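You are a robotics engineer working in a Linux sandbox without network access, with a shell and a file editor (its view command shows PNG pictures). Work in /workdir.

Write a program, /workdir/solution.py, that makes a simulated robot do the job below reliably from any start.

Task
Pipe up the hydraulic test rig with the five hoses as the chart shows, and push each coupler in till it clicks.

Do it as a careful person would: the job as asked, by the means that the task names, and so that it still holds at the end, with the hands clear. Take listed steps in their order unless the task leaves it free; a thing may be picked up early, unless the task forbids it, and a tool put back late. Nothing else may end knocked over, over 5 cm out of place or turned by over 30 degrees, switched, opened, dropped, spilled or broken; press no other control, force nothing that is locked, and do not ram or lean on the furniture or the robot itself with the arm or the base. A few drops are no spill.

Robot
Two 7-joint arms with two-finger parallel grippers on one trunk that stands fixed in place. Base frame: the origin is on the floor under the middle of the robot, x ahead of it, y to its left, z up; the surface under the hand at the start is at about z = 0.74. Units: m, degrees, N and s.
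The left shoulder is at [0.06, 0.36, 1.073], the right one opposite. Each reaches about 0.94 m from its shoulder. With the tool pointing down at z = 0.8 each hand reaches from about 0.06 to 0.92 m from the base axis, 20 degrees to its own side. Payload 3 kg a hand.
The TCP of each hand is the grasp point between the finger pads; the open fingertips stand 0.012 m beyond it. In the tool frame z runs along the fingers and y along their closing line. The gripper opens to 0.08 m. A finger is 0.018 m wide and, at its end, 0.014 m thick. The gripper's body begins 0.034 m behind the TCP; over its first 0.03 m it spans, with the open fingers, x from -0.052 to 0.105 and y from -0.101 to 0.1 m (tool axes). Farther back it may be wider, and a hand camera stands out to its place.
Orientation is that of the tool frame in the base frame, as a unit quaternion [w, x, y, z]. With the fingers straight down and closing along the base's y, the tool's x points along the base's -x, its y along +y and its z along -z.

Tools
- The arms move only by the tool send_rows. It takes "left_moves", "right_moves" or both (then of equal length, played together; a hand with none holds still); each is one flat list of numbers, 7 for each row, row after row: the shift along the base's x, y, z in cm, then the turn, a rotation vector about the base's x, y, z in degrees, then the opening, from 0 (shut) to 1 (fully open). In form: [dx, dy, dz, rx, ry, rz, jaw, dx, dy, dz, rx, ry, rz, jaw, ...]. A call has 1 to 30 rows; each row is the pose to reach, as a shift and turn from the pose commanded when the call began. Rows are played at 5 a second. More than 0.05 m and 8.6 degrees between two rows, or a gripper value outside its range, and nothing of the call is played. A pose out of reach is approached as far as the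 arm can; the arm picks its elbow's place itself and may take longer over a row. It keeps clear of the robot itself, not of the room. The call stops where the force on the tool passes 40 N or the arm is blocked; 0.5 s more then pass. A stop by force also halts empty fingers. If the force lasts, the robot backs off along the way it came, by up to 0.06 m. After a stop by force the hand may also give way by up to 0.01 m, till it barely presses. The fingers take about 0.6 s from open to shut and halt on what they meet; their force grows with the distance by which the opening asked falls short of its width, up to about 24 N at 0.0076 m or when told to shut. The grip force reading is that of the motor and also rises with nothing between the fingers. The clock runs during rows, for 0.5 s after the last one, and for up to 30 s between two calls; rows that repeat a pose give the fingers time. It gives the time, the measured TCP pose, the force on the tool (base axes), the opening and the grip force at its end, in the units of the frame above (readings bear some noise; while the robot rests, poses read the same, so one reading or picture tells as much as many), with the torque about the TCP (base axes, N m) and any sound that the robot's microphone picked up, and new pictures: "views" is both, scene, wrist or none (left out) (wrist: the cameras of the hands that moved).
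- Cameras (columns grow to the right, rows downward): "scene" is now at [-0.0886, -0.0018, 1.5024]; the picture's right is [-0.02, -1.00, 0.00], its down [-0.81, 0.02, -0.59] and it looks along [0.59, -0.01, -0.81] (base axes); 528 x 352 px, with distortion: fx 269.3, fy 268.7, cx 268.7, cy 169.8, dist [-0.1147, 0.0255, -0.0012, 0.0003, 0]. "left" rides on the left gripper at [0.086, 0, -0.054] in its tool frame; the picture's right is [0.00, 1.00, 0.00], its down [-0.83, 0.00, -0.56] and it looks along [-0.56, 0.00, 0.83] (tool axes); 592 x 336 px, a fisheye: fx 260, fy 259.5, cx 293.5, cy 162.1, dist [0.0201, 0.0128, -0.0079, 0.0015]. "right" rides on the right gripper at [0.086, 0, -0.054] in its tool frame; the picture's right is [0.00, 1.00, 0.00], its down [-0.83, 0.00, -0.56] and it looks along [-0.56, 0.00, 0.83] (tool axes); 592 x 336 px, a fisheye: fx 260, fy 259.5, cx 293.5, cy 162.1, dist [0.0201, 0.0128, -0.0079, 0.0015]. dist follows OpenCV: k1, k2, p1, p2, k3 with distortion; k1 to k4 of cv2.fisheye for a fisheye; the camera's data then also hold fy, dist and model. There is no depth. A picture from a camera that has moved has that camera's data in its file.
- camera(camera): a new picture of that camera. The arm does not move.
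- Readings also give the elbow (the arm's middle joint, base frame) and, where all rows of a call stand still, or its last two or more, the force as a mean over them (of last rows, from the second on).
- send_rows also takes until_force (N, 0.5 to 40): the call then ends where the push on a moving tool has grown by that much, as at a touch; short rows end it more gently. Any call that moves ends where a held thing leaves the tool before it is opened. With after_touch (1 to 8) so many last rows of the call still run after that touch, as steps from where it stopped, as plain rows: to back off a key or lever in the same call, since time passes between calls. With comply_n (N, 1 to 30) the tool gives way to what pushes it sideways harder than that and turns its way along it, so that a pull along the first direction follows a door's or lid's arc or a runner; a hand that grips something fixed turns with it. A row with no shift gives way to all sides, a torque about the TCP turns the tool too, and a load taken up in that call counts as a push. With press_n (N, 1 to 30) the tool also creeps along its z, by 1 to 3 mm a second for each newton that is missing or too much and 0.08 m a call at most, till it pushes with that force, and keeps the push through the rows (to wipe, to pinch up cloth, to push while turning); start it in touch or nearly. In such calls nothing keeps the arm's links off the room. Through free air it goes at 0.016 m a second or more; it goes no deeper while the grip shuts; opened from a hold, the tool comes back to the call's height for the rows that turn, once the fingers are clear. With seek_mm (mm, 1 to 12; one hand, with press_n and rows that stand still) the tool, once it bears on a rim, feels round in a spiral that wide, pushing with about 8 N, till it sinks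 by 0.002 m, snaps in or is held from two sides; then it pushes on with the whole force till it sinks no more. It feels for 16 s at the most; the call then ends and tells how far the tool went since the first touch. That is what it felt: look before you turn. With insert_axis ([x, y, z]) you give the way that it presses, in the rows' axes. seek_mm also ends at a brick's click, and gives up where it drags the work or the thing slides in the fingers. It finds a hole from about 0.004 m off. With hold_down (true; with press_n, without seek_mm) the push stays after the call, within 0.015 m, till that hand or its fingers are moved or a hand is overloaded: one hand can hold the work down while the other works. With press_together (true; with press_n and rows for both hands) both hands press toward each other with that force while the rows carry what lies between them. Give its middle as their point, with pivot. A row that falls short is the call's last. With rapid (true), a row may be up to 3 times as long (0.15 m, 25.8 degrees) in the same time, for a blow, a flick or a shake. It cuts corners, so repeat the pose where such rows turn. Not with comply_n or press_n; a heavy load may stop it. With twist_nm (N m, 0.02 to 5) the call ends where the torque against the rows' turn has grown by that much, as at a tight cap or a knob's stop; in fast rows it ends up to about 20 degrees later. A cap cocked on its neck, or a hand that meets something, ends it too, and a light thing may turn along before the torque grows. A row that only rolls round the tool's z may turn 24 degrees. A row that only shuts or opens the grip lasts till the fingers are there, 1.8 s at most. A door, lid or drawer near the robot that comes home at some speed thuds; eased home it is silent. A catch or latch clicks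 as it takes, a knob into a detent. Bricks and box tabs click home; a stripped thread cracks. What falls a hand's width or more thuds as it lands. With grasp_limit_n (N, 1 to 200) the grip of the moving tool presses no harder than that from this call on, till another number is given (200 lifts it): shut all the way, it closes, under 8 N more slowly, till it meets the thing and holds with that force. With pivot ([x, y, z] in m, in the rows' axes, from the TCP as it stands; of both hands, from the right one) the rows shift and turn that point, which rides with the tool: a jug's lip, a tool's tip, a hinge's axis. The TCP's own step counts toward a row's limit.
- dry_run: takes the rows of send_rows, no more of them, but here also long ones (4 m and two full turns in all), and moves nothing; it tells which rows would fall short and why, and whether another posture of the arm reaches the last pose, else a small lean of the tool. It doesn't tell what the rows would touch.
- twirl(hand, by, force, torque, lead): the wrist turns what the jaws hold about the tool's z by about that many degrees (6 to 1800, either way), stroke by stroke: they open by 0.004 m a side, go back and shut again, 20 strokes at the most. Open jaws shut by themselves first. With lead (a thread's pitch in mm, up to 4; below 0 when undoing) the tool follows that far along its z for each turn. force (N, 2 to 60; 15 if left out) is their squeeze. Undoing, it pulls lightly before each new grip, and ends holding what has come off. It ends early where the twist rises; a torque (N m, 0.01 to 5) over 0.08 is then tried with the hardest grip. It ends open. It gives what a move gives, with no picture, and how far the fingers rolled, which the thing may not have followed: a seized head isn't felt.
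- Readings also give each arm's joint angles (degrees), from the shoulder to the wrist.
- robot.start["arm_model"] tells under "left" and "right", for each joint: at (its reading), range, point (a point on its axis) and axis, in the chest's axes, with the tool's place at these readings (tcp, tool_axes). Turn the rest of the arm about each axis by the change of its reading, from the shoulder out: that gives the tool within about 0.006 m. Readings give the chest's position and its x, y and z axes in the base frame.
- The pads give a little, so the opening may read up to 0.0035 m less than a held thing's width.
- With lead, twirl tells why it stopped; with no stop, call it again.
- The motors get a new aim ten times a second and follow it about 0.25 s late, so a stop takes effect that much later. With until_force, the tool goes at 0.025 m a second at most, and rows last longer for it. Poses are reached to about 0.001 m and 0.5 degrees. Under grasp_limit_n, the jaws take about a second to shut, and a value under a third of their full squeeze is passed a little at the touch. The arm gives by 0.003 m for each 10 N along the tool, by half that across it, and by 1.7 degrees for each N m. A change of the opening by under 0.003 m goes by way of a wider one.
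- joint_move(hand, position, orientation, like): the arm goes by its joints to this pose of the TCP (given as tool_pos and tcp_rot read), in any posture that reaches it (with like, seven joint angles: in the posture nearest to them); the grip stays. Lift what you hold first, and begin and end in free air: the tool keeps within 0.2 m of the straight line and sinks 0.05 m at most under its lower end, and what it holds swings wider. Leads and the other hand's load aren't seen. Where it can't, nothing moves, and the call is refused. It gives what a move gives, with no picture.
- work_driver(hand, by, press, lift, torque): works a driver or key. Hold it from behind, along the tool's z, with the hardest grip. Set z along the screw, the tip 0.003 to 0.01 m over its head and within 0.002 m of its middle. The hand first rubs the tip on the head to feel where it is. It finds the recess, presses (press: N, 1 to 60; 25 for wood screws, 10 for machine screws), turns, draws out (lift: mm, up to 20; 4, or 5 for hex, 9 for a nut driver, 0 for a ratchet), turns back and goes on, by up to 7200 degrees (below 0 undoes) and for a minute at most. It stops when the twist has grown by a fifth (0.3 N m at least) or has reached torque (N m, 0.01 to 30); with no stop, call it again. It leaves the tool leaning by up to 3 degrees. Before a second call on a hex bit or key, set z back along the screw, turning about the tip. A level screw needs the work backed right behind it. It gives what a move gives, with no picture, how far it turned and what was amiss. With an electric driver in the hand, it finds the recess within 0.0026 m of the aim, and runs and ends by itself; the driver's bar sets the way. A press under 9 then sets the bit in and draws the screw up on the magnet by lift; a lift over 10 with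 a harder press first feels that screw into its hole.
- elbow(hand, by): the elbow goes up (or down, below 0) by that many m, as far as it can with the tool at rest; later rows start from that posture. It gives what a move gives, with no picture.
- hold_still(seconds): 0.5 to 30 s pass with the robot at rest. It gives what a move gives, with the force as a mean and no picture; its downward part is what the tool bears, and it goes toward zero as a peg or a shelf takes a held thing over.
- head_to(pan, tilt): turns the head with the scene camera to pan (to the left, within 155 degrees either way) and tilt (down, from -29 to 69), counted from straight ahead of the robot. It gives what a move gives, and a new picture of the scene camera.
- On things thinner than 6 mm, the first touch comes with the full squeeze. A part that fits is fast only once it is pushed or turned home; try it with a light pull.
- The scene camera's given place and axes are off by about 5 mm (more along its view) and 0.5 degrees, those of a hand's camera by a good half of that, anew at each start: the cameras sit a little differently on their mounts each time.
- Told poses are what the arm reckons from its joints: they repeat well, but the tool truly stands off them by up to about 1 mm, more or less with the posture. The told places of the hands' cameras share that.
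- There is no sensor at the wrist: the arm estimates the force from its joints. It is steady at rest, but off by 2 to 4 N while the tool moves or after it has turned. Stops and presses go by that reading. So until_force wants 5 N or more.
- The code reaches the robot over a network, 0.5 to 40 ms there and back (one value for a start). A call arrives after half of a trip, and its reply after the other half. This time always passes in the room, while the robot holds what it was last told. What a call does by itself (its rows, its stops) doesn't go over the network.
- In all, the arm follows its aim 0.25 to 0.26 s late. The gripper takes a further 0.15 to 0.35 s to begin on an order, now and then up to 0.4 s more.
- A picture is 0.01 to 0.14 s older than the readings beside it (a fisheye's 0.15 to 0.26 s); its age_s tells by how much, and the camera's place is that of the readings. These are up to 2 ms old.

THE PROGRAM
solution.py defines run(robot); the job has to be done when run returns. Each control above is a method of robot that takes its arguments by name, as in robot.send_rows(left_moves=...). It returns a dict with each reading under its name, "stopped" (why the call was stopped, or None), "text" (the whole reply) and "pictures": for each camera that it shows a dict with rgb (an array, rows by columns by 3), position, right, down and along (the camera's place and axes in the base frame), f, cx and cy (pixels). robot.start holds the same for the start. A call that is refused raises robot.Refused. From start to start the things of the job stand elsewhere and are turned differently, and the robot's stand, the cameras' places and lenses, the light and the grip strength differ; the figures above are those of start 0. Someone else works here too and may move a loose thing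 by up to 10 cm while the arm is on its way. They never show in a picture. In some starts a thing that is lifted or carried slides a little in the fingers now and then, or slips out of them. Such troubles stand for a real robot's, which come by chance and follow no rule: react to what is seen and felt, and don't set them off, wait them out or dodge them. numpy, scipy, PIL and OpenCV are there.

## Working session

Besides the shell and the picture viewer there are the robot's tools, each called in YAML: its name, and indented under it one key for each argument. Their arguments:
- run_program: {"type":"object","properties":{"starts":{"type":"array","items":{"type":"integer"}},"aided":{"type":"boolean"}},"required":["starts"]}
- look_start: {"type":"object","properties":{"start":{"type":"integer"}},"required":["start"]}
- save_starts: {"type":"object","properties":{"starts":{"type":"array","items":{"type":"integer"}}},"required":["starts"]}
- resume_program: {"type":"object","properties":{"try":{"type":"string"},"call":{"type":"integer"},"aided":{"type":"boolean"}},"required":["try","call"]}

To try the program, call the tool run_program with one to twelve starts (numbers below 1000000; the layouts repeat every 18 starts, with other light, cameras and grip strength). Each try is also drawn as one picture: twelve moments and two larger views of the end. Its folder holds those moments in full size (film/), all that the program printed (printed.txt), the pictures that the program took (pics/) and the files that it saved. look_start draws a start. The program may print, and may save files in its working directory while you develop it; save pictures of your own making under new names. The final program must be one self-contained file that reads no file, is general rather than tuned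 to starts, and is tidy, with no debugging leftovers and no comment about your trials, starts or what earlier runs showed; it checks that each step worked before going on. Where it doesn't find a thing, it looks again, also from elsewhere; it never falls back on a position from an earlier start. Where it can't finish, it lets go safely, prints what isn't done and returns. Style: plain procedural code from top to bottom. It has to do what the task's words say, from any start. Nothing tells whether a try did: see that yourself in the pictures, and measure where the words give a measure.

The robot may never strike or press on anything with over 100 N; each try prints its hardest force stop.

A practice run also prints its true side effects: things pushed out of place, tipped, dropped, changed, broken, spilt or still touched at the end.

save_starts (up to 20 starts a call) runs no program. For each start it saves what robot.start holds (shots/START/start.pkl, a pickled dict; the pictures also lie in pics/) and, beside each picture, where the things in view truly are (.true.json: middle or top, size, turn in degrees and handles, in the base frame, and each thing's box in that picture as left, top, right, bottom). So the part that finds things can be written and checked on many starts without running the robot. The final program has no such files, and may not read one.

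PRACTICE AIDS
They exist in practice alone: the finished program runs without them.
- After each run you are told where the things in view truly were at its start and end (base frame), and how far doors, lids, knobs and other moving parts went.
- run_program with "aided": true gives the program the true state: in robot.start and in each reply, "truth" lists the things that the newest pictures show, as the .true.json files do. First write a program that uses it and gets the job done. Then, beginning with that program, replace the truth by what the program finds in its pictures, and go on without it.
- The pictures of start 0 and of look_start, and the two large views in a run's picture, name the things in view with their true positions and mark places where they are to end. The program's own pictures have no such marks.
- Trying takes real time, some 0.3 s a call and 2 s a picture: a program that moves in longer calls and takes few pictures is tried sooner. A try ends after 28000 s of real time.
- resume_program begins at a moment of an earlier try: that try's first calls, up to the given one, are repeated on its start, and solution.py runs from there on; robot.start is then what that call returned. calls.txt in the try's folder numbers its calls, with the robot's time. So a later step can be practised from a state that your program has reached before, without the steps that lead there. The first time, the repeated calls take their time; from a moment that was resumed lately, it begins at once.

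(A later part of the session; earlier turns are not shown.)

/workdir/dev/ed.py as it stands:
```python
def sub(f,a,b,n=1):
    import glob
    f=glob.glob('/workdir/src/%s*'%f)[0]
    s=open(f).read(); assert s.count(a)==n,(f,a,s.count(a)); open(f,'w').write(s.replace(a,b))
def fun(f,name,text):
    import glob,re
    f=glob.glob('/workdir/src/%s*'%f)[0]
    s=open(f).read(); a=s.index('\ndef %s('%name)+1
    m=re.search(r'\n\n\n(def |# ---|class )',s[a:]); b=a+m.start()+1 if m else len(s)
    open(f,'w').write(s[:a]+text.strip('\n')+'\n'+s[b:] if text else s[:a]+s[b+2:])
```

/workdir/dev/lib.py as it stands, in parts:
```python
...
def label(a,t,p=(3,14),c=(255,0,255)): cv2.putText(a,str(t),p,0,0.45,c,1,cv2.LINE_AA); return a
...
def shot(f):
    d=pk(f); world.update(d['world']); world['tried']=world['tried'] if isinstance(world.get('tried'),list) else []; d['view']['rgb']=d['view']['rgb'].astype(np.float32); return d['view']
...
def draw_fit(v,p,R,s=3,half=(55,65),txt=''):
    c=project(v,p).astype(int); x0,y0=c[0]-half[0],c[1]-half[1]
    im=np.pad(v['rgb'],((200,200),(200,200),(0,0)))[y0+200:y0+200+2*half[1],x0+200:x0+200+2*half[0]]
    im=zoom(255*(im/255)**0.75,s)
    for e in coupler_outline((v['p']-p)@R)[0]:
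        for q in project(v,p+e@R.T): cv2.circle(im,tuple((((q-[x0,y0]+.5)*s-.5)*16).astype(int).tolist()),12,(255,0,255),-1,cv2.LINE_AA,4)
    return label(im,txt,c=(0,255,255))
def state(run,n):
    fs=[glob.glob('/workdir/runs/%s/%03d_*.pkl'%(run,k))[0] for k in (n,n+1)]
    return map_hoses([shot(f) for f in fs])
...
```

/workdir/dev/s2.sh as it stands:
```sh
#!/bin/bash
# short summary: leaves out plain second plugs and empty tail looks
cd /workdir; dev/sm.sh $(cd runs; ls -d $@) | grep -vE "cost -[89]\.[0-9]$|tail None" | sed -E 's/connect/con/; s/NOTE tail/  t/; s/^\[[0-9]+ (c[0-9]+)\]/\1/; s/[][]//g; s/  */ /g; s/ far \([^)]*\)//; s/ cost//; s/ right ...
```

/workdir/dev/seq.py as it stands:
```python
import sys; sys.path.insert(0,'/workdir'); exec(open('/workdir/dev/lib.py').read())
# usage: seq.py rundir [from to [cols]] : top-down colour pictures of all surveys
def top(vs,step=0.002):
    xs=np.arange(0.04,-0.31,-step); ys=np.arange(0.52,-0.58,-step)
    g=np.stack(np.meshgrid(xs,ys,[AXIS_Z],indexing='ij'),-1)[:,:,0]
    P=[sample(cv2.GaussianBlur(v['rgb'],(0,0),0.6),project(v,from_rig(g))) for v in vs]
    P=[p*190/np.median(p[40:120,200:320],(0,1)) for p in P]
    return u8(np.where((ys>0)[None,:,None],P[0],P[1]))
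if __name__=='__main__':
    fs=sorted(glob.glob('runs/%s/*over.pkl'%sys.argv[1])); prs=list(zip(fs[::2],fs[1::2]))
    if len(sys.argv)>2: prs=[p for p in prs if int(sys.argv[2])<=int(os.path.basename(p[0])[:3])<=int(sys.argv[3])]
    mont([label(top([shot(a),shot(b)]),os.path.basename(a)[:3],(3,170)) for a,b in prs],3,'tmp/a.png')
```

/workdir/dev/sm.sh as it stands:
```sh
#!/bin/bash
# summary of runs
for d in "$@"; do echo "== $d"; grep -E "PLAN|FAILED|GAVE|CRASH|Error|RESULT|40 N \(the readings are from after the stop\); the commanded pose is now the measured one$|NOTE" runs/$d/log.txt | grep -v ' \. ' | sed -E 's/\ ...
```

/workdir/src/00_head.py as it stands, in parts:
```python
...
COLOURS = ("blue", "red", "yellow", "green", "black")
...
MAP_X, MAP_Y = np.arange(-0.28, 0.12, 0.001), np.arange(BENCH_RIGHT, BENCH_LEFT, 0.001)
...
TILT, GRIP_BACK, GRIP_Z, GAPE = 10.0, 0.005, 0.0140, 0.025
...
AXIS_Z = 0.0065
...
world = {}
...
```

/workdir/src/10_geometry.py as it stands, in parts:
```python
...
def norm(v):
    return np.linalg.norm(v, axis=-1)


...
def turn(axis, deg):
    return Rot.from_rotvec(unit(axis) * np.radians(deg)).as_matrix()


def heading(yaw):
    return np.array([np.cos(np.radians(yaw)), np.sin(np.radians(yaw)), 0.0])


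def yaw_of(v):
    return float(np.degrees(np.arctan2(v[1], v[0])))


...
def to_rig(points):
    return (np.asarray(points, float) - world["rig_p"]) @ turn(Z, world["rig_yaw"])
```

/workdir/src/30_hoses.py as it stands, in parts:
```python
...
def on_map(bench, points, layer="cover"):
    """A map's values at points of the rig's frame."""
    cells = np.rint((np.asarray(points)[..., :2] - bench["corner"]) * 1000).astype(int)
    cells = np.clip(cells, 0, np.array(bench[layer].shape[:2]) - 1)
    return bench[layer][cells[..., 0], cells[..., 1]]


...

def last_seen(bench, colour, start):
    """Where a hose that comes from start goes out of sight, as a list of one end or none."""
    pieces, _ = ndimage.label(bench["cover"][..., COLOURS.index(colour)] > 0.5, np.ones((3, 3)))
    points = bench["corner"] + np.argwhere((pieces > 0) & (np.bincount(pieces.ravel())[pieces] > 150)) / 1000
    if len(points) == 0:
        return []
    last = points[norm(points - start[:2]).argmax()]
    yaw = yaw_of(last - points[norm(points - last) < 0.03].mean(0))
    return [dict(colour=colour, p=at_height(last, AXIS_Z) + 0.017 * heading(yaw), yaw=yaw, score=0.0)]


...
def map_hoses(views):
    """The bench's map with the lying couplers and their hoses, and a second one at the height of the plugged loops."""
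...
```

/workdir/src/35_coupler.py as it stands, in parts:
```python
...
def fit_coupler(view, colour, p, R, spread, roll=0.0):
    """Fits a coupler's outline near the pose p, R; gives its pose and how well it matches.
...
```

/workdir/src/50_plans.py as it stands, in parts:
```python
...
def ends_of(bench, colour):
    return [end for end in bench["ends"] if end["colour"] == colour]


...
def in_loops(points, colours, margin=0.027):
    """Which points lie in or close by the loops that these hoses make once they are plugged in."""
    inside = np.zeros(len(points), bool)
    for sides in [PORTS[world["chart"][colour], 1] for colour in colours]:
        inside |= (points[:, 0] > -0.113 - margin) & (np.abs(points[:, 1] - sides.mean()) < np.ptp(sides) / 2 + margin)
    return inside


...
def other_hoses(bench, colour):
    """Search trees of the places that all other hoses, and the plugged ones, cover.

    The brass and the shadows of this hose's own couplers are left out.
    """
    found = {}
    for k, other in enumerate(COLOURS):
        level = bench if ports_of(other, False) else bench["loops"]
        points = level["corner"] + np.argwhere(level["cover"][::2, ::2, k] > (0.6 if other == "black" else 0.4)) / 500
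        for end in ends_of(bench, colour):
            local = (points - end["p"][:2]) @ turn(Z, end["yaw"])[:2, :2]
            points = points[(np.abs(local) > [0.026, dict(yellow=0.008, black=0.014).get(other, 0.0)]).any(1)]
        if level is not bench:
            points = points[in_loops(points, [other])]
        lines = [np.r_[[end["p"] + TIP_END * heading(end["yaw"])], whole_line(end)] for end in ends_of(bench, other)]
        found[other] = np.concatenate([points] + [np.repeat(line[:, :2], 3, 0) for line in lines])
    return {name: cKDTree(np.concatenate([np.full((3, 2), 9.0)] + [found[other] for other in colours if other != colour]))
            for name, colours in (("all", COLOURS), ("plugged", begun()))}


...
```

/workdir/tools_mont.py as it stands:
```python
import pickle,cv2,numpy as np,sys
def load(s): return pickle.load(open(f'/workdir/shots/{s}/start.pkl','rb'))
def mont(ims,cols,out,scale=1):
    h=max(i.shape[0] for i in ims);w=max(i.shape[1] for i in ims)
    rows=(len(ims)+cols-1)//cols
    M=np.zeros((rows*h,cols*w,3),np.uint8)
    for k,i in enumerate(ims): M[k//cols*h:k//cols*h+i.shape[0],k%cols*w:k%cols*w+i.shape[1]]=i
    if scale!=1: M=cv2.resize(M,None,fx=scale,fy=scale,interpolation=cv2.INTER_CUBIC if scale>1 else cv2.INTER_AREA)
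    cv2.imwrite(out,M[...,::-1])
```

```bash
cd /workdir && dev/s2.sh 025_start57 025_start62; grep -ho "heard: .*" runs/025*/log.txt | cut -c1-40 | sort | uniq -c; grep -B9 "does not lie" runs/025_start62/log.txt | grep -E "pic|fit|FAILED" | cut -c1-140;  grep -B3 "missed" runs/025_start57/log.txt | cut -c1-140
```

```text
== 025_start57
c20 7 con R yellow -.194 -.004 UP 6.7
c66 16 con R black -.147 -.515 TIP 2.5
c91 21 relay R black -.28 -.276 at -246,-284,-14 -3.3
c127 27 con R green -.113 .008 DOWN 3.9
c151 32 rake L red -.068 .287 at -43,247,0 7.1
c161 34 con L red -.156 .278 PUMP 2.7
c171 t ((-.147, -.02 ), -63, 2.3)
c174 t ((-.149, -.02 ), -63, 2.2)
c190 40 con L blue -.177 .21 T 2.5
c200 t ((-.135, .3 ), 78, 2.0)
c258 53 relay R green -.16 -.214 at -125,-216,-4 -2.8
c264 FAILED the fingers missed the green hose
c270 55 relay R green -.133 -.215 at -68,-218,5 12.8
c276 FAILED the fingers missed the green hose
c282 57 relay R green -.146 -.216 at -71,-219,3 16.1
c288 FAILED the fingers missed the green hose
c298 61 relay R green -.281 -.201 at -246,-201,0 -3.7
c334 RESULT 
== 025_start62
c21 7 con R black -.213 .001 TIP 4.1
c67 16 con R yellow -.077 -.426 UP 5.2
c93 21 relay L yellow -.281 -.139 at -246,-135,6 -1.6
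c129 27 con L blue -.195 .066 TANK 7.2
c175 36 relay L green -.06 .434 at -59,433,-87 9.9
c190 38 con R green -.189 -.14 DOWN 2.1
c198 FAILED the green coupler does not lie where it did
c204 43 con R green -.189 -.139 DOWN 5.1
c212 FAILED the green coupler does not lie where it did
c218 48 relay R green -.189 -.138 at -188,-138,110 6.9
c232 50 con R green -.166 -.227 DOWN 2.1
c240 FAILED the green coupler does not lie where it did
c246 55 con R green -.166 -.227 DOWN 5.1
c254 FAILED the green coupler does not lie where it did
c260 60 relay R green -.166 -.227 at -166,-227,129 9.1
c274 62 con R green -.16 -.186 DOWN 2.8
c282 FAILED the green coupler does not lie where it did
c288 67 con R red -.255 .132 PUMP 5.3
c299 t ((-.158, -.024), -78, 1.9)
c335 76 con R green -.157 .093 DOWN 1.9
c381 RESULT 
    120 heard: snap
      1 heard: thud
[349 c194] pic 40 close_green right
[349 c194] fit green [ 6.8  1.5 -0.   5.7  2.1  3.4] sharp 1.36 tone 0.68 0.51
[351 c196] pic 41 close_green right
[351 c196] fit green [ 0.8 -0.  -0.  -2.5  2.3 -6.4] sharp 1.44 tone 0.70 0.56
[352 c198] pic 42 close_green right
[352 c198] fit green [-0.1  0.  -0.  -0.3  2.1 -0.1] sharp 1.38 tone 0.71 0.55
[352 c198] FAILED the green coupler does not lie where it did
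[370 c208] pic 45 close_green right
[370 c208] fit green [ 8.4  1.6 -0.   5.7  1.9  4.5] sharp 1.38 tone 0.69 0.54
[371 c210] pic 46 close_green right
[371 c210] fit green [-0.6  0.3  0.   1.4  1.8 -4. ] sharp 1.37 tone 0.71 0.53
[372 c212] pic 47 close_green right
[372 c212] fit green [-0.1  0.3 -0.   0.8  2.1 -3.1] sharp 1.39 tone 0.71 0.53
[372 c212] FAILED the green coupler does not lie where it did
[428 c236] pic 52 close_green right
[428 c236] fit green [ 6.5  1.3 -0.   6.7  2.3  5.5] sharp 1.42 tone 0.70 0.54
[429 c238] pic 53 close_green right
[429 c238] fit green [-0.2  0.3 -0.   1.4  1.9 -3.4] sharp 1.39 tone 0.74 0.51
[430 c240] pic 54 close_green right
[430 c240] fit green [ 0.1  1.3 -0.   5.3  2.3  5.1] sharp 1.44 tone 0.73 0.55
[430 c240] FAILED the green coupler does not lie where it did
[450 c250] pic 57 close_green right
[450 c250] fit green [ 6.9  1.5 -0.   6.1  2.7  5.1] sharp 1.41 tone 0.70 0.57
[451 c252] pic 58 close_green right
[451 c252] fit green [-0.2  0.1 -0.   0.7  2.  -2.7] sharp 1.39 tone 0.72 0.55
[453 c254] pic 59 close_green right
[453 c254] fit green [-0.2  0.1 -0.   1.2  2.6 -2.9] sharp 1.40 tone 0.72 0.57
[453 c254] FAILED the green coupler does not lie where it did
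[508 c278] pic 64 close_green right
[508 c278] fit green [  7.2  -1.4   0.   -5.3   2.2 -10.3] sharp 1.47 tone 0.69 0.63
[509 c280] pic 65 close_green right
[509 c280] fit green [  0.5  -0.9  -0.   -5.6   1.4 -10. ] sharp 1.48 tone 0.69 0.64
[510 c282] pic 66 close_green right
[510 c282] fit green [  0.4  -0.8  -0.   -5.5   1.9 -10. ] sharp 1.46 tone 0.69 0.64
[510 c282] FAILED the green coupler does not lie where it did
[461 c262]    . send_ r [-130.0, -216.0, 14.4] F [0.1, 0.0, 0.1] w 0.0311 0.0 q 53 40 -23 122 32 15 10 
[462 c263]    . send_ r [-130.0, -215.9, 14.3] F [0.3, 0.0, 0.1] w 0.0 31.1 q 53 40 -23 122 32 15 10 
[464 c264]    . send_ r [-130.0, -215.9, 14.3] F [0.3, 0.2, 0.2] w 0.0251 0.2 q 53 40 -23 122 32 15 10 
[464 c264] FAILED the fingers missed the green hose
--
[481 c274]    . send_ r [-73.0, -220.0, 14.3] F [0.2, 0.9, 0.2] w 0.0329 0.2 q 42 43 -17 113 25 18 1 
[483 c275]    . send_ r [-73.0, -220.0, 14.2] F [0.1, 0.8, 0.3] w 0.0 31.2 q 42 43 -17 113 25 18 1 
[484 c276]    . send_ r [-72.9, -219.6, 14.3] F [0.2, 0.9, 0.2] w 0.0251 0.0 q 42 43 -17 113 25 18 2 
[484 c276] FAILED the fingers missed the green hose
--
[501 c286]    . send_ r [-76.0, -219.5, 14.2] F [0.2, 0.2, -0.9] w 0.0329 0.0 q 42 43 -16 114 23 17 5 
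[503 c287]    . send_ r [-76.0, -219.5, 14.2] F [0.5, 0.1, -0.9] w 0.0 31.2 q 42 43 -16 114 23 17 5 
[504 c288]    . send_ r [-76.0, -219.4, 14.2] F [0.4, 0.1, -0.8] w 0.0251 0.1 q 42 43 -16 114 23 17 5 
[504 c288] FAILED the fingers missed the green hose
```

```bash
cd /workdir && python3 dev/seq.py 025_start57 27 64; cp tmp/a.png tmp/b.png;  python3 dev/seq.py 025_start62 36 76; grep -E "ENDS|PLAN" runs/025_start57/log.txt | tail -22 | cut -c1-170
```

```text
[249 c151] ENDS blu(-177,212,96)2.6 blu(-130,-83,-81)1.8 red(-68,287,99)2.5 red(-32,10,-81)2.5 gre(-128,-216,174)0.0
[249 c151] PLAN 32 rake left red [-0.068  0.287] at -43,247,0 far [1. 0.] cost 7.1
[279 c161] ENDS blu(-177,212,96)2.6 blu(-131,-83,-81)1.8 red(-156,278,96)2.5 red(-41,30,-54)2.4 gre(-146,-215,175)0.0
[279 c161] PLAN 34 connect left red [-0.156  0.278] PUMP far [-0.22   0.022] cost 2.7
[342 c190] ENDS blu(-177,210,93)2.6 blu(-133,-82,-72)1.8 red(-150,-13,-81)2.5 gre(-138,-214,173)0.0
[342 c190] PLAN 40 connect left blue [-0.177  0.21 ] T far [-0.16   0.286] cost 2.5
[383 c214] ENDS blu(-130,292,84)2.5 red(-149,-7,-87)2.6 gre(-160,-214,177)0.0
[383 c214] PLAN 45 connect left blue [-0.13   0.292] TANK far [-0.13   0.292] cost -9.6
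[417 c236] ENDS red(-149,-6,-84)2.5 gre(-157,-211,174)0.0
[417 c236] PLAN 49 connect left red [-0.149 -0.006] P far [-0.149 -0.006] cost -9.6
[451 c258] ENDS gre(-160,-214,176)0.0
[451 c258] PLAN 53 relay right green [-0.16  -0.214] at -125,-216,-4 far [-0.016 -0.216] cost -2.8
[472 c270] ENDS gre(-133,-215,172)0.0
[472 c270] PLAN 55 relay right green [-0.133 -0.215] at -68,-218,5 far [-0.018 -0.216] cost 12.8
[492 c282] ENDS gre(-146,-216,177)0.0
[492 c282] PLAN 57 relay right green [-0.146 -0.216] at -71,-219,3 far [-0.016 -0.215] cost 16.1
[512 c294] ENDS
[515 c298] ENDS gre(-281,-201,180)0.0
[515 c298] PLAN 61 relay right green [-0.281 -0.201] at -246,-201,0 far [-0.009 -0.229] cost -3.7
[541 c312] ENDS gre(-146,5,84)2.5
[541 c312] PLAN 63 connect right green [-0.146  0.005] B far [-0.146  0.005] cost -9.6
[573 c334] ENDS
```

View /workdir/tmp/b.png

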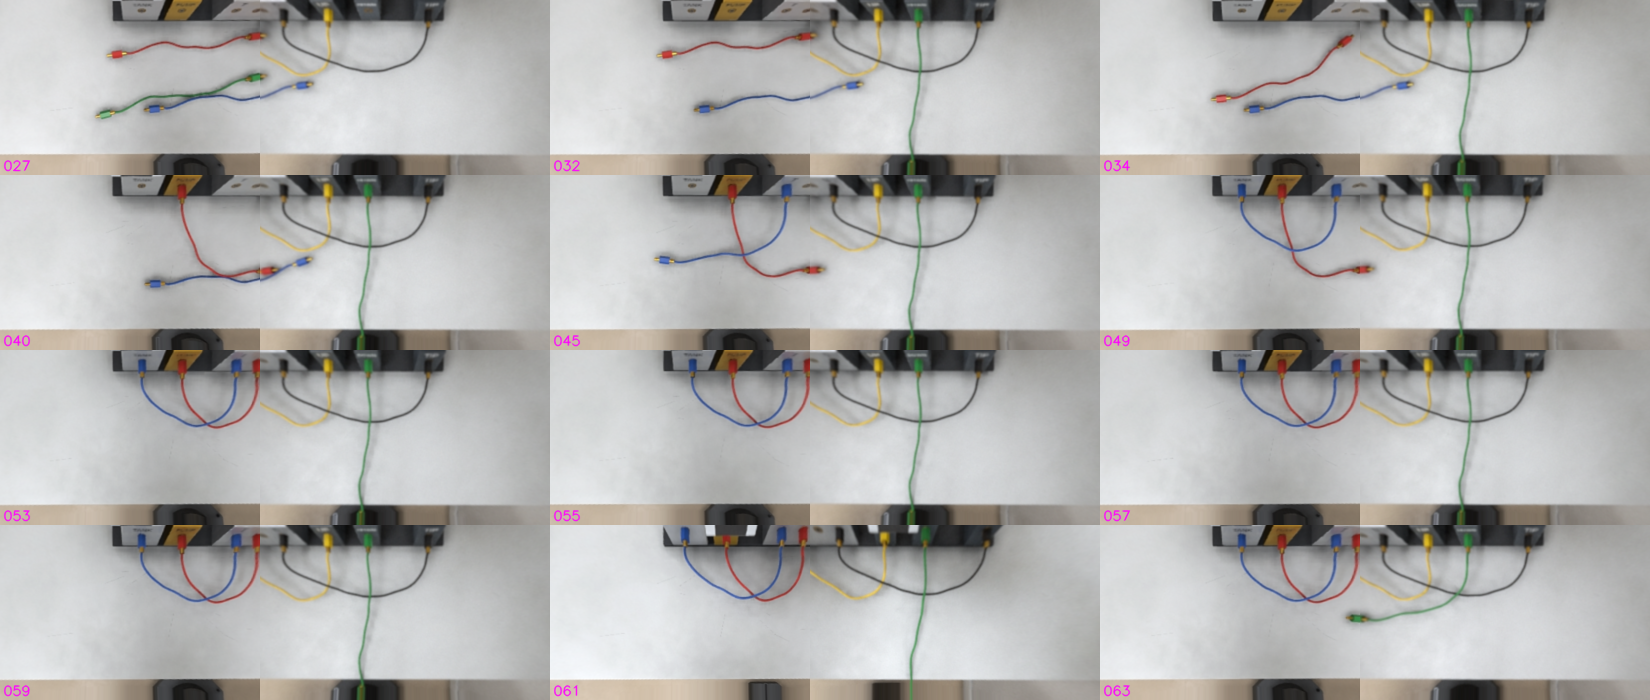

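View /workdir/tmp/a.png

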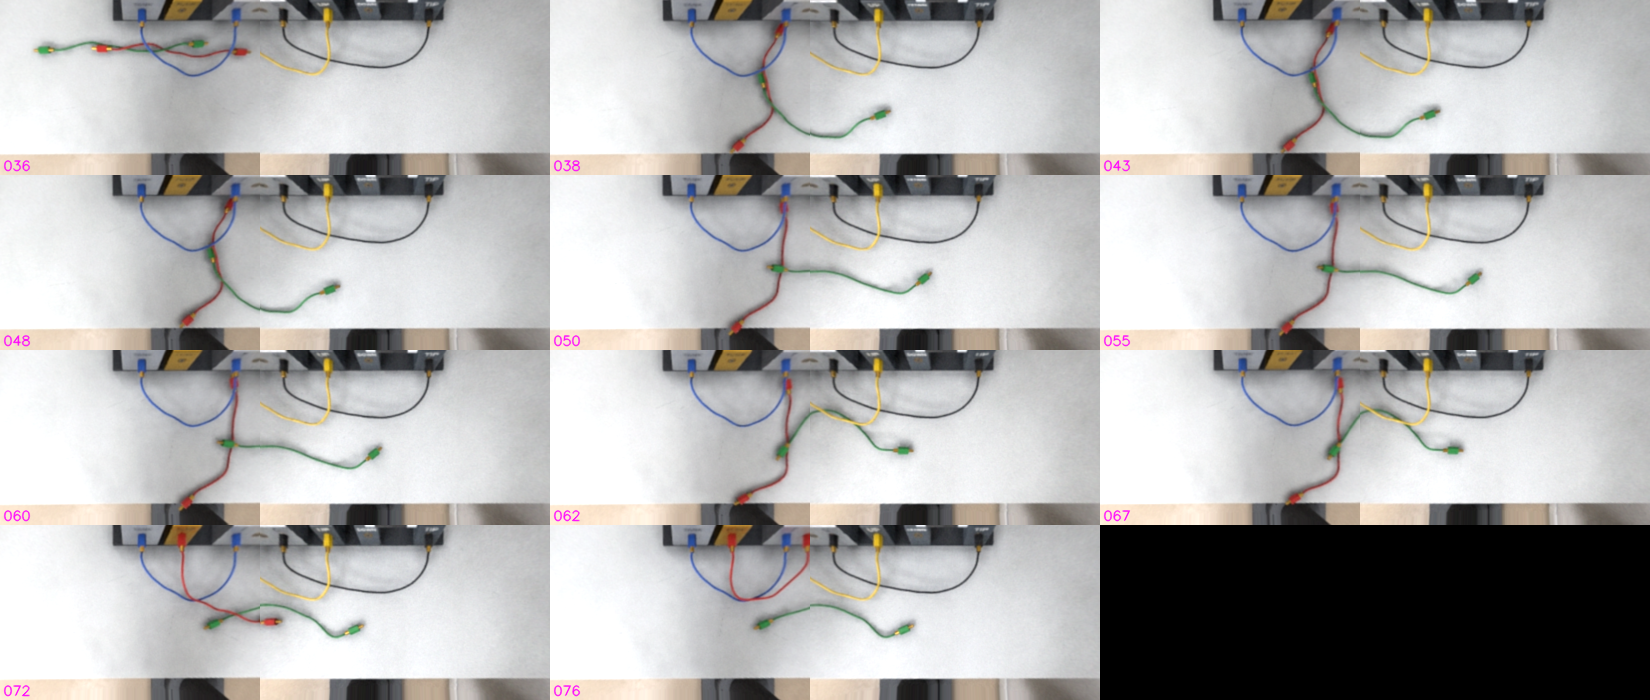

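```bash
cd /workdir && cat dev/lib.py dev/res.py; cat > tmp/t.py <<'E'
exec(open('dev/lib.py').read())
import glob
vs=[shot(f) for f in sorted(glob.glob('runs/025_start57/05[34]_over.pkl'))]
b=map_hoses(vs)
c=b['cover'][...,3]
j=int((-0.215-MAP_Y[0])*1000)
print([ (round(MAP_X[i],2), round(float(c[i,j-25:j+25].max()),2)) for i in range(0,260,10)])
v=vs[1]
cv2.imwrite('tmp/a.png',cv2.resize(np.uint8(v['rgb'])[...,::-1],None,fx=2,fy=2))
E
python3 tmp/t.py
```

```text
import glob,pickle,json,time,sys,os
for _f in sorted(glob.glob('/workdir/src/*.py')): exec(compile(open(_f).read(),_f,'exec'))
from tools_mont import mont,load
def u8(a): return np.ascontiguousarray(np.clip(a,0,255).astype(np.uint8))
def zoom(a,s): return cv2.resize(u8(a),None,fx=s,fy=s,interpolation=cv2.INTER_CUBIC)
def label(a,t,p=(3,14),c=(255,0,255)): cv2.putText(a,str(t),p,0,0.45,c,1,cv2.LINE_AA); return a
def pk(f): return pickle.load(open(f,'rb'))
np.set_printoptions(suppress=True,linewidth=200)
def dbg(*a):
    if os.environ.get('V'): print(*a)
def dbg_save(*a,**k): pass
def shot(f):
    d=pk(f); world.update(d['world']); world['tried']=world['tried'] if isinstance(world.get('tried'),list) else []; d['view']['rgb']=d['view']['rgb'].astype(np.float32); return d['view']
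def files(run,pat='*'): return [f for f in sorted(glob.glob('/workdir/runs/%03d_*/%s.pkl'%(int(run),pat))) if os.path.getsize(f)>5e5]
PAL=np.array([(40,80,255),(255,30,30),(240,200,0),(20,170,40),(0,0,0)],float)
def draw_bench(b,s=1):
    c=b['cover']; im=255*(1-c.sum(-1,keepdims=True).clip(0,1))+c@PAL
    im=u8(im[::-1,::-1]); H,W=im.shape[:2]; im=zoom(im,s)
    def px(p): q=(np.array(p[:2])-b['corner'])*1000; return (int((W-.5-q[1])*s),int((H-.5-q[0])*s))
    for e in b.get('ends',[]):
        cv2.arrowedLine(im,px(e['p']),px(e['p']+0.04*heading(e['yaw'])),(255,0,255),1,cv2.LINE_AA); label(im,'%s %.1f'%(e['colour'][:3],e['score']),px(e['p']+[0.014,0.02,0]))
        for t in e.get('trail',[]): cv2.circle(im,px(t),1,(0,255,255),-1)
    return im
def draw_fit(v,p,R,s=3,half=(55,65),txt=''):
    c=project(v,p).astype(int); x0,y0=c[0]-half[0],c[1]-half[1]
    im=np.pad(v['rgb'],((200,200),(200,200),(0,0)))[y0+200:y0+200+2*half[1],x0+200:x0+200+2*half[0]]
    im=zoom(255*(im/255)**0.75,s)
    for e in coupler_outline((v['p']-p)@R)[0]:
        for q in project(v,p+e@R.T): cv2.circle(im,tuple((((q-[x0,y0]+.5)*s-.5)*16).astype(int).tolist()),12,(255,0,255),-1,cv2.LINE_AA,4)
    return label(im,txt,c=(0,255,255))
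def state(run,n):
    fs=[glob.glob('/workdir/runs/%s/%03d_*.pkl'%(run,k))[0] for k in (n,n+1)]
    return map_hoses([shot(f) for f in fs])
def end_of(b,c,i=0): return [e for e in b['ends'] if e['colour']==c][i]
def trace(hand,way):
    q=postures_for(hand,*way[0]); Q=[q]; R=[posture_room(hand,q)]
    if len(q)==0: print('no posture'); return
    for a,b in zip(way,way[1:]):
        r=np.full(len(q),99.)
        for p,Rr in poses_along([a,b],.04,15):
            q,l=joints_toward(hand,q,p,Rr,2); r=np.minimum(r,np.where(l<.02,posture_room(hand,q),-1))
        Q.append(q);R.append(r)
    k=np.min(R,0).argmax()
    for q,r in zip(Q,R): print('     ',q[k].round(),r[k].round())

# ---- resume harness
def restore(robot, pat):
    import glob, pickle
    best = None
    for f in glob.glob('/workdir/runs/%s.pkl' % pat):
        d = pickle.load(open(f, 'rb')); w = d['world']
        e = abs(w['_t'] - robot.start['time_s']) + 1000 * sum(norm(w[h]['p'] - robot.start[h + '_tool_pos']) for h in HANDS)
        if best is None or e < best[0]: best = (e, f, d)
    world.update(best[2]['world'], robot=robot)
    dbg('restored', best[:2])
    return best[2]['hand'], best[1][:-4].split('_')[-1]
def true_held(hand, colour):
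    v = look(hand, 'probe_' + colour)
    R0 = v['tool_R'] @ tool_axes(0, TILT).T; p0 = v['tool_p'] + R0 @ [0, 0, AXIS_Z - GRIP_Z]
    o = min([o for o in world['_truth'] if o['name'] == colour + ' hose coupler'], key=lambda o: norm(o['centre'] - p0))
    dbg('TRUE in hand', (1000 * (o['centre'] - p0) @ R0).round(1), 'pitch', 90 - o['tilt'], 'rig', (1000 * to_rig(o['centre'])).round(1))
def true_hose(colour, hand):
    world['robot'].camera(camera='scene')
    dbg('TRUE hand', (1000 * to_rig(world[hand]['p'])).round(), *[((1000 * to_rig(o['centre'])).round(), o.get('tilt')) for o in world['_truth'] if o['name'].startswith(colour) and norm(o['centre'] - world[hand]['p']) > .03])
[(np.float64(-0.28), 0.0), (np.float64(-0.27), 0.0), (np.float64(-0.26), 0.59), (np.float64(-0.25), 0.55), (np.float64(-0.24), 0.61), (np.float64(-0.23), 0.59), (np.float64(-0.22), 0.51), (np.float64(-0.21), 0.53), (np.float64(-0.2), 0.54), (np.float64(-0.19), 0.54), (np.float64(-0.18), 0.52), (np.float64(-0.17), 0.53), (np.float64(-0.16), 0.53), (np.float64(-0.15), 0.49), (np.float64(-0.14), 0.58), (np.float64(-0.13), 0.57), (np.float64(-0.12), 0.59), (np.float64(-0.11), 0.56), (np.float64(-0.1), 0.68), (np.float64(-0.09), 0.55), (np.float64(-0.08), 0.52), (np.float64(-0.07), 0.53), (np.float64(-0.06), 0.52), (np.float64(-0.05), 0.57), (np.float64(-0.04), 0.58), (np.float64(-0.03), 0.56)]
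```

```bash
cd /workdir && nproc && cat > tmp/t.py <<'E'
exec(open('dev/lib.py').read())
from multiprocessing import Pool
def job(d):
    fs=sorted(glob.glob(d+'/*over.pkl'))[:2]
    b=map_hoses([shot(f) for f in fs]); out=[]
    for k,c in enumerate(COLOURS):
        m=dict(b,cover=ndimage.maximum_filter(b['cover'][...,k],4))
        v=[np.percentile(on_map(m,e['trail'][3:-3]),25) for e in ends_of(b,c) if len(e['trail'])>15]
        out.append(min(v) if v else -1)
    fs=sorted(glob.glob(d+'/*over.pkl'))[-2:]
    b2=map_hoses([shot(f) for f in fs])
    free=b2['cover'][20:110]
    big=[]
    for k in range(5):
        for t in (0.05,.1,.15,.2,.25,.3,.35,.4,.45,.5,.6):
            p,n=ndimage.label(free[...,k]>t,np.ones((3,3)))
            if n==0 or np.bincount(p.ravel())[1:].max()<150: break
        big.append(t)
    return d[-7:],np.round(out,2),big,len([e for e in b['ends'] if e['score']>0])
with Pool(4) as P:
    for r in P.map(job,sorted(glob.glob('runs/02[2-5]_*'))): print(*r)
E
python3 tmp/t.py
```

```text
2
start20 [0.84 0.79 0.67 0.69 1.  ] [0.05, 0.05, 0.05, 0.05, 0.05] 10
start22 [0.93 0.94 0.65 0.91 1.  ] [0.05, 0.05, 0.05, 0.05, 0.05] 10
start24 [0.95 0.67 0.68 0.82 1.  ] [0.05, 0.05, 0.05, 0.05, 0.05] 9
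start26 [0.91 0.9  0.75 0.69 1.  ] [0.05, 0.05, 0.05, 0.05, 0.05] 10
start30 [0.85 0.82 0.68 0.76 1.  ] [0.05, 0.05, 0.05, 0.05, 0.05] 10
start32 [1.   0.83 0.72 0.82 1.  ] [0.05, 0.05, 0.05, 0.05, 0.05] 10
start33 [0.81 0.79 0.58 0.5  1.  ] [0.05, 0.05, 0.05, 0.05, 0.05] 10
start35 [1.   1.   0.69 0.95 1.  ] [0.05, 0.05, 0.05, 0.05, 0.05] 10
start36 [0.91 0.91 0.89 0.68 1.  ] [0.05, 0.05, 0.05, 0.05, 0.05] 9
start37 [1.   0.71 0.79 0.84 1.  ] [0.05, 0.05, 0.05, 0.05, 0.05] 10
start38 [0.77 0.83 0.62 0.72 1.  ] [0.05, 0.05, 0.05, 0.05, 0.05] 10
start39 [1.   1.   0.67 0.95 1.  ] [0.05, 0.05, 0.05, 0.05, 0.05] 10
start40 [0.74 0.71 0.62 0.63 1.  ] [0.05, 0.05, 0.05, 0.05, 0.05] 10
start41 [0.84 0.83 0.65 0.69 1.  ] [0.05, 0.05, 0.05, 0.05, 0.05] 10
start42 [0.89 0.56 0.66 0.83 1.  ] [0.05, 0.05, 0.05, 0.05, 0.05] 10
start43 [1.   1.   0.63 0.93 1.  ] [0.05, 0.05, 0.05, 0.05, 0.05] 10
start44 [0.86 0.79 0.79 0.62 1.  ] [0.05, 0.05, 0.05, 0.05, 0.05] 10
start45 [0.81 0.73 0.7  0.64 1.  ] [0.05, 0.05, 0.05, 0.05, 0.05] 10
start46 [0.82 0.86 0.62 0.68 1.  ] [0.05, 0.05, 0.05, 0.05, 0.05] 10
start47 [0.84 0.77 0.79 0.78 1.  ] [0.05, 0.05, 0.05, 0.05, 0.05] 10
start48 [1.   0.92 0.74 0.94 1.  ] [0.05, 0.05, 0.05, 0.05, 0.05] 10
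start49 [0.87 0.86 0.7  0.66 1.  ] [0.05, 0.05, 0.05, 0.05, 0.05] 10
start50 [0.74 0.7  0.69 0.58 1.  ] [0.05, 0.05, 0.05, 0.05, 0.05] 9
start51 [0.82 0.79 0.59 0.54 1.  ] [0.05, 0.05, 0.05, 0.05, 0.05] 10
start52 [0.84 0.94 0.66 0.9  1.  ] [0.05, 0.05, 0.05, 0.05, 0.05] 10
start53 [1.   0.97 0.63 0.94 1.  ] [0.05, 0.05, 0.05, 0.05, 0.05] 10
start54 [0.8  0.83 0.69 0.61 1.  ] [0.05, 0.05, 0.05, 0.05, 0.05] 9
start55 [0.69 0.68 0.75 0.62 1.  ] [0.05, 0.05, 0.05, 0.05, 0.05] 10
start56 [0.69 0.82 0.63 0.63 1.  ] [0.05, 0.05, 0.05, 0.05, 0.05] 10
start57 [0.98 0.96 0.52 0.93 1.  ] [0.05, 0.05, 0.05, 0.05, 0.05] 9
start58 [0.72 0.76 0.62 0.69 1.  ] [0.05, 0.05, 0.05, 0.05, 0.05] 10
start59 [1.   1.   0.65 0.83 1.  ] [0.05, 0.05, 0.05, 0.05, 0.05] 10
start60 [0.71 0.73 0.67 0.64 1.  ] [0.05, 0.05, 0.05, 0.05, 0.05] 10
start61 [0.88 0.84 0.65 0.7  1.  ] [0.05, 0.05, 0.05, 0.05, 0.05] 10
start62 [0.81 0.72 0.67 0.56 1.  ] [0.05, 0.05, 0.05, 0.05, 0.05] 10
start63 [0.69 0.65 0.74 0.58 1.  ] [0.05, 0.05, 0.05, 0.05, 0.05] 10
start64 [0.59 0.65 0.6  0.48 1.  ] [0.05, 0.05, 0.05, 0.05, 0.05] 10
start65 [0.67 0.75 0.82 0.68 1.  ] [0.05, 0.05, 0.05, 0.05, 0.05] 10
```

```bash
cd /workdir && cat > tmp/e.py <<'E'
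exec(open('dev/ed.py').read())
sub('30','''    pieces, _ = ndimage.label(bench["cover"][..., COLOURS.index(colour)] > 0.5, np.ones((3, 3)))
    points = bench["corner"] + np.argwhere((pieces > 0) & (np.bincount(pieces.ravel())[pieces] > 150)) / 1000
    if len(points) == 0:
        return []
''','''    pieces, _ = ndimage.label(covered_by(bench, colour), np.ones((3, 3)))
    long_ones = [k + 1 for k, box in enumerate(ndimage.find_objects(pieces)) if norm(pieces[box].shape) > 35]
    if not long_ones:
        return []
    points = bench["corner"] + np.argwhere(np.isin(pieces, long_ones)) / 1000
''')
sub('30','''def last_seen(''','''def covered_by(bench, colour):
    """The cells of a map that show a hose's colour; black has to be darker than a shadow."""
    return bench["cover"][..., COLOURS.index(colour)] > (0.6 if colour == "black" else 0.33)


def last_seen(''')
sub('50','''np.argwhere(level["cover"][::2, ::2, k] > (0.6 if other == "black" else 0.4)) / 500''','''np.argwhere(covered_by(level, other)[::2, ::2]) / 500''')
sub('50','''    for k, other in enumerate(COLOURS):
        level''','''    for other in COLOURS:
        level''')
E
python3 tmp/e.py; cat > tmp/t.py <<'E'
exec(open('dev/lib.py').read())
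for n in (32,34,40,53,55,57,59):
    print(n,[(e['p'][:2].round(3),round(e['yaw'])) for e in ends_of(state('025_start57',n),'green')])
for d in sorted(glob.glob('runs/02[3-5]_*')):
    fs=sorted(glob.glob(d+'/*over.pkl'))[-2:]
    b=map_hoses([shot(f) for f in fs])
    for c in COLOURS:
        for st in (Y,-Y,X):
            for e in last_seen(b,c,st):
                if not in_loops(e['p'][None],[c],0.065)[0]: print(d,c,e['p'].round(3))
E
python3 tmp/t.py
cat > tmp/t2.py <<'E'
exec(open('dev/lib.py').read())
ims=[]
fs=sorted(glob.glob('runs/025_start62/0[456]*close_green.pkl'))[::2]+sorted(glob.glob('runs/023_start44/04*close_green.pkl'))[::2]+sorted(glob.glob('runs/025_start62/*close_[byr]*.pkl'))[:7]
for f in fs:
    v=shot(f); c=f[:-4].split('_')[-1]
    yaw=yaw_of(-v['tool_R'][:,0]); p=v['tool_p']+GRIP_BACK*heading(yaw); p[2]=world['rig_p'][2]+AXIS_Z
    a=fit_coupler(v,c,p,turn(Z,yaw),[10,10,.2,8,3,20])
    b=fit_coupler(v,c,p+0.0033*Z,turn(Z,yaw)@turn(Y,22),[10,10,.5,8,5,20])
    print(f[-30:],'%.2f %.2f'%(a[2],b[2]),(1000*to_rig(b[0])).round(1),round(yaw_of(b[1][:,0])),round(np.degrees(np.arcsin(b[1][2,0]))))
    ims.append(draw_fit(v,*b[:2],s=3,half=(40,45),txt='%.2f %.2f'%(a[2],b[2])))
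mont(ims,6,'tmp/a.png')
E
python3 tmp/t2.py
```

```text
32 [(array([-0.281, -0.202]), -177)]
34 [(array([-0.281, -0.203]), -175)]
40 [(array([-0.281, -0.203]), -174)]
53 [(array([-0.281, -0.201]), -177)]
55 [(array([-0.281, -0.202]), -176)]
57 [(array([-0.281, -0.203]), -175)]
59 [(array([-0.281, -0.203]), -174)]
25_start62/040_close_green.pkl 0.81 1.69 [-189.6 -137.    10.4] -70 -22
25_start62/042_close_green.pkl 0.87 1.63 [-190.4 -134.1   14. ] -70 -23
25_start62/046_close_green.pkl 0.86 1.51 [-190.4 -134.7   13.9] -70 -22
25_start62/052_close_green.pkl 0.91 1.71 [-168.5 -223.9   10.8] -51 -23
25_start62/054_close_green.pkl 0.92 1.58 [-169.6 -222.2   14. ] -51 -22
25_start62/058_close_green.pkl 0.88 1.58 [-169.8 -222.8   13.9] -51 -22
25_start62/064_close_green.pkl 1.01 1.80 [-160.2 -183.4   10.4] -93 -23
25_start62/066_close_green.pkl 0.96 1.58 [-160.1 -180.5   14. ] -93 -22
23_start44/040_close_green.pkl 0.85 1.74 [-189. -138.   10.] -74 -22
23_start44/042_close_green.pkl 0.91 1.47 [-190.1 -135.4   13.7] -74 -21
23_start44/046_close_green.pkl 0.86 1.40 [-190.7 -135.7   14. ] -77 -17
25_start62/009_close_black.pkl 2.26 1.53 [-211.9   -8.5   14.1] 97 -21
25_start62/014_close_black.pkl 2.27 1.56 [-182.5  -63.9   14.1] 104 -21
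5_start62/018_close_yellow.pkl 1.61 1.14 [ -76.2 -418.7   12.3] -89 -18
5_start62/025_close_yellow.pkl 1.77 1.24 [-209.     6.    13.9] 116 -18
025_start62/029_close_blue.pkl 1.71 1.06 [-196.2   73.7   12.8] -89 -19
025_start62/034_close_blue.pkl 1.70 1.12 [-199.9   48.7   13.4] -124 -19
/025_start62/069_close_red.pkl 1.98 1.17 [-253.8  123.8   12.9] 120 -17
```

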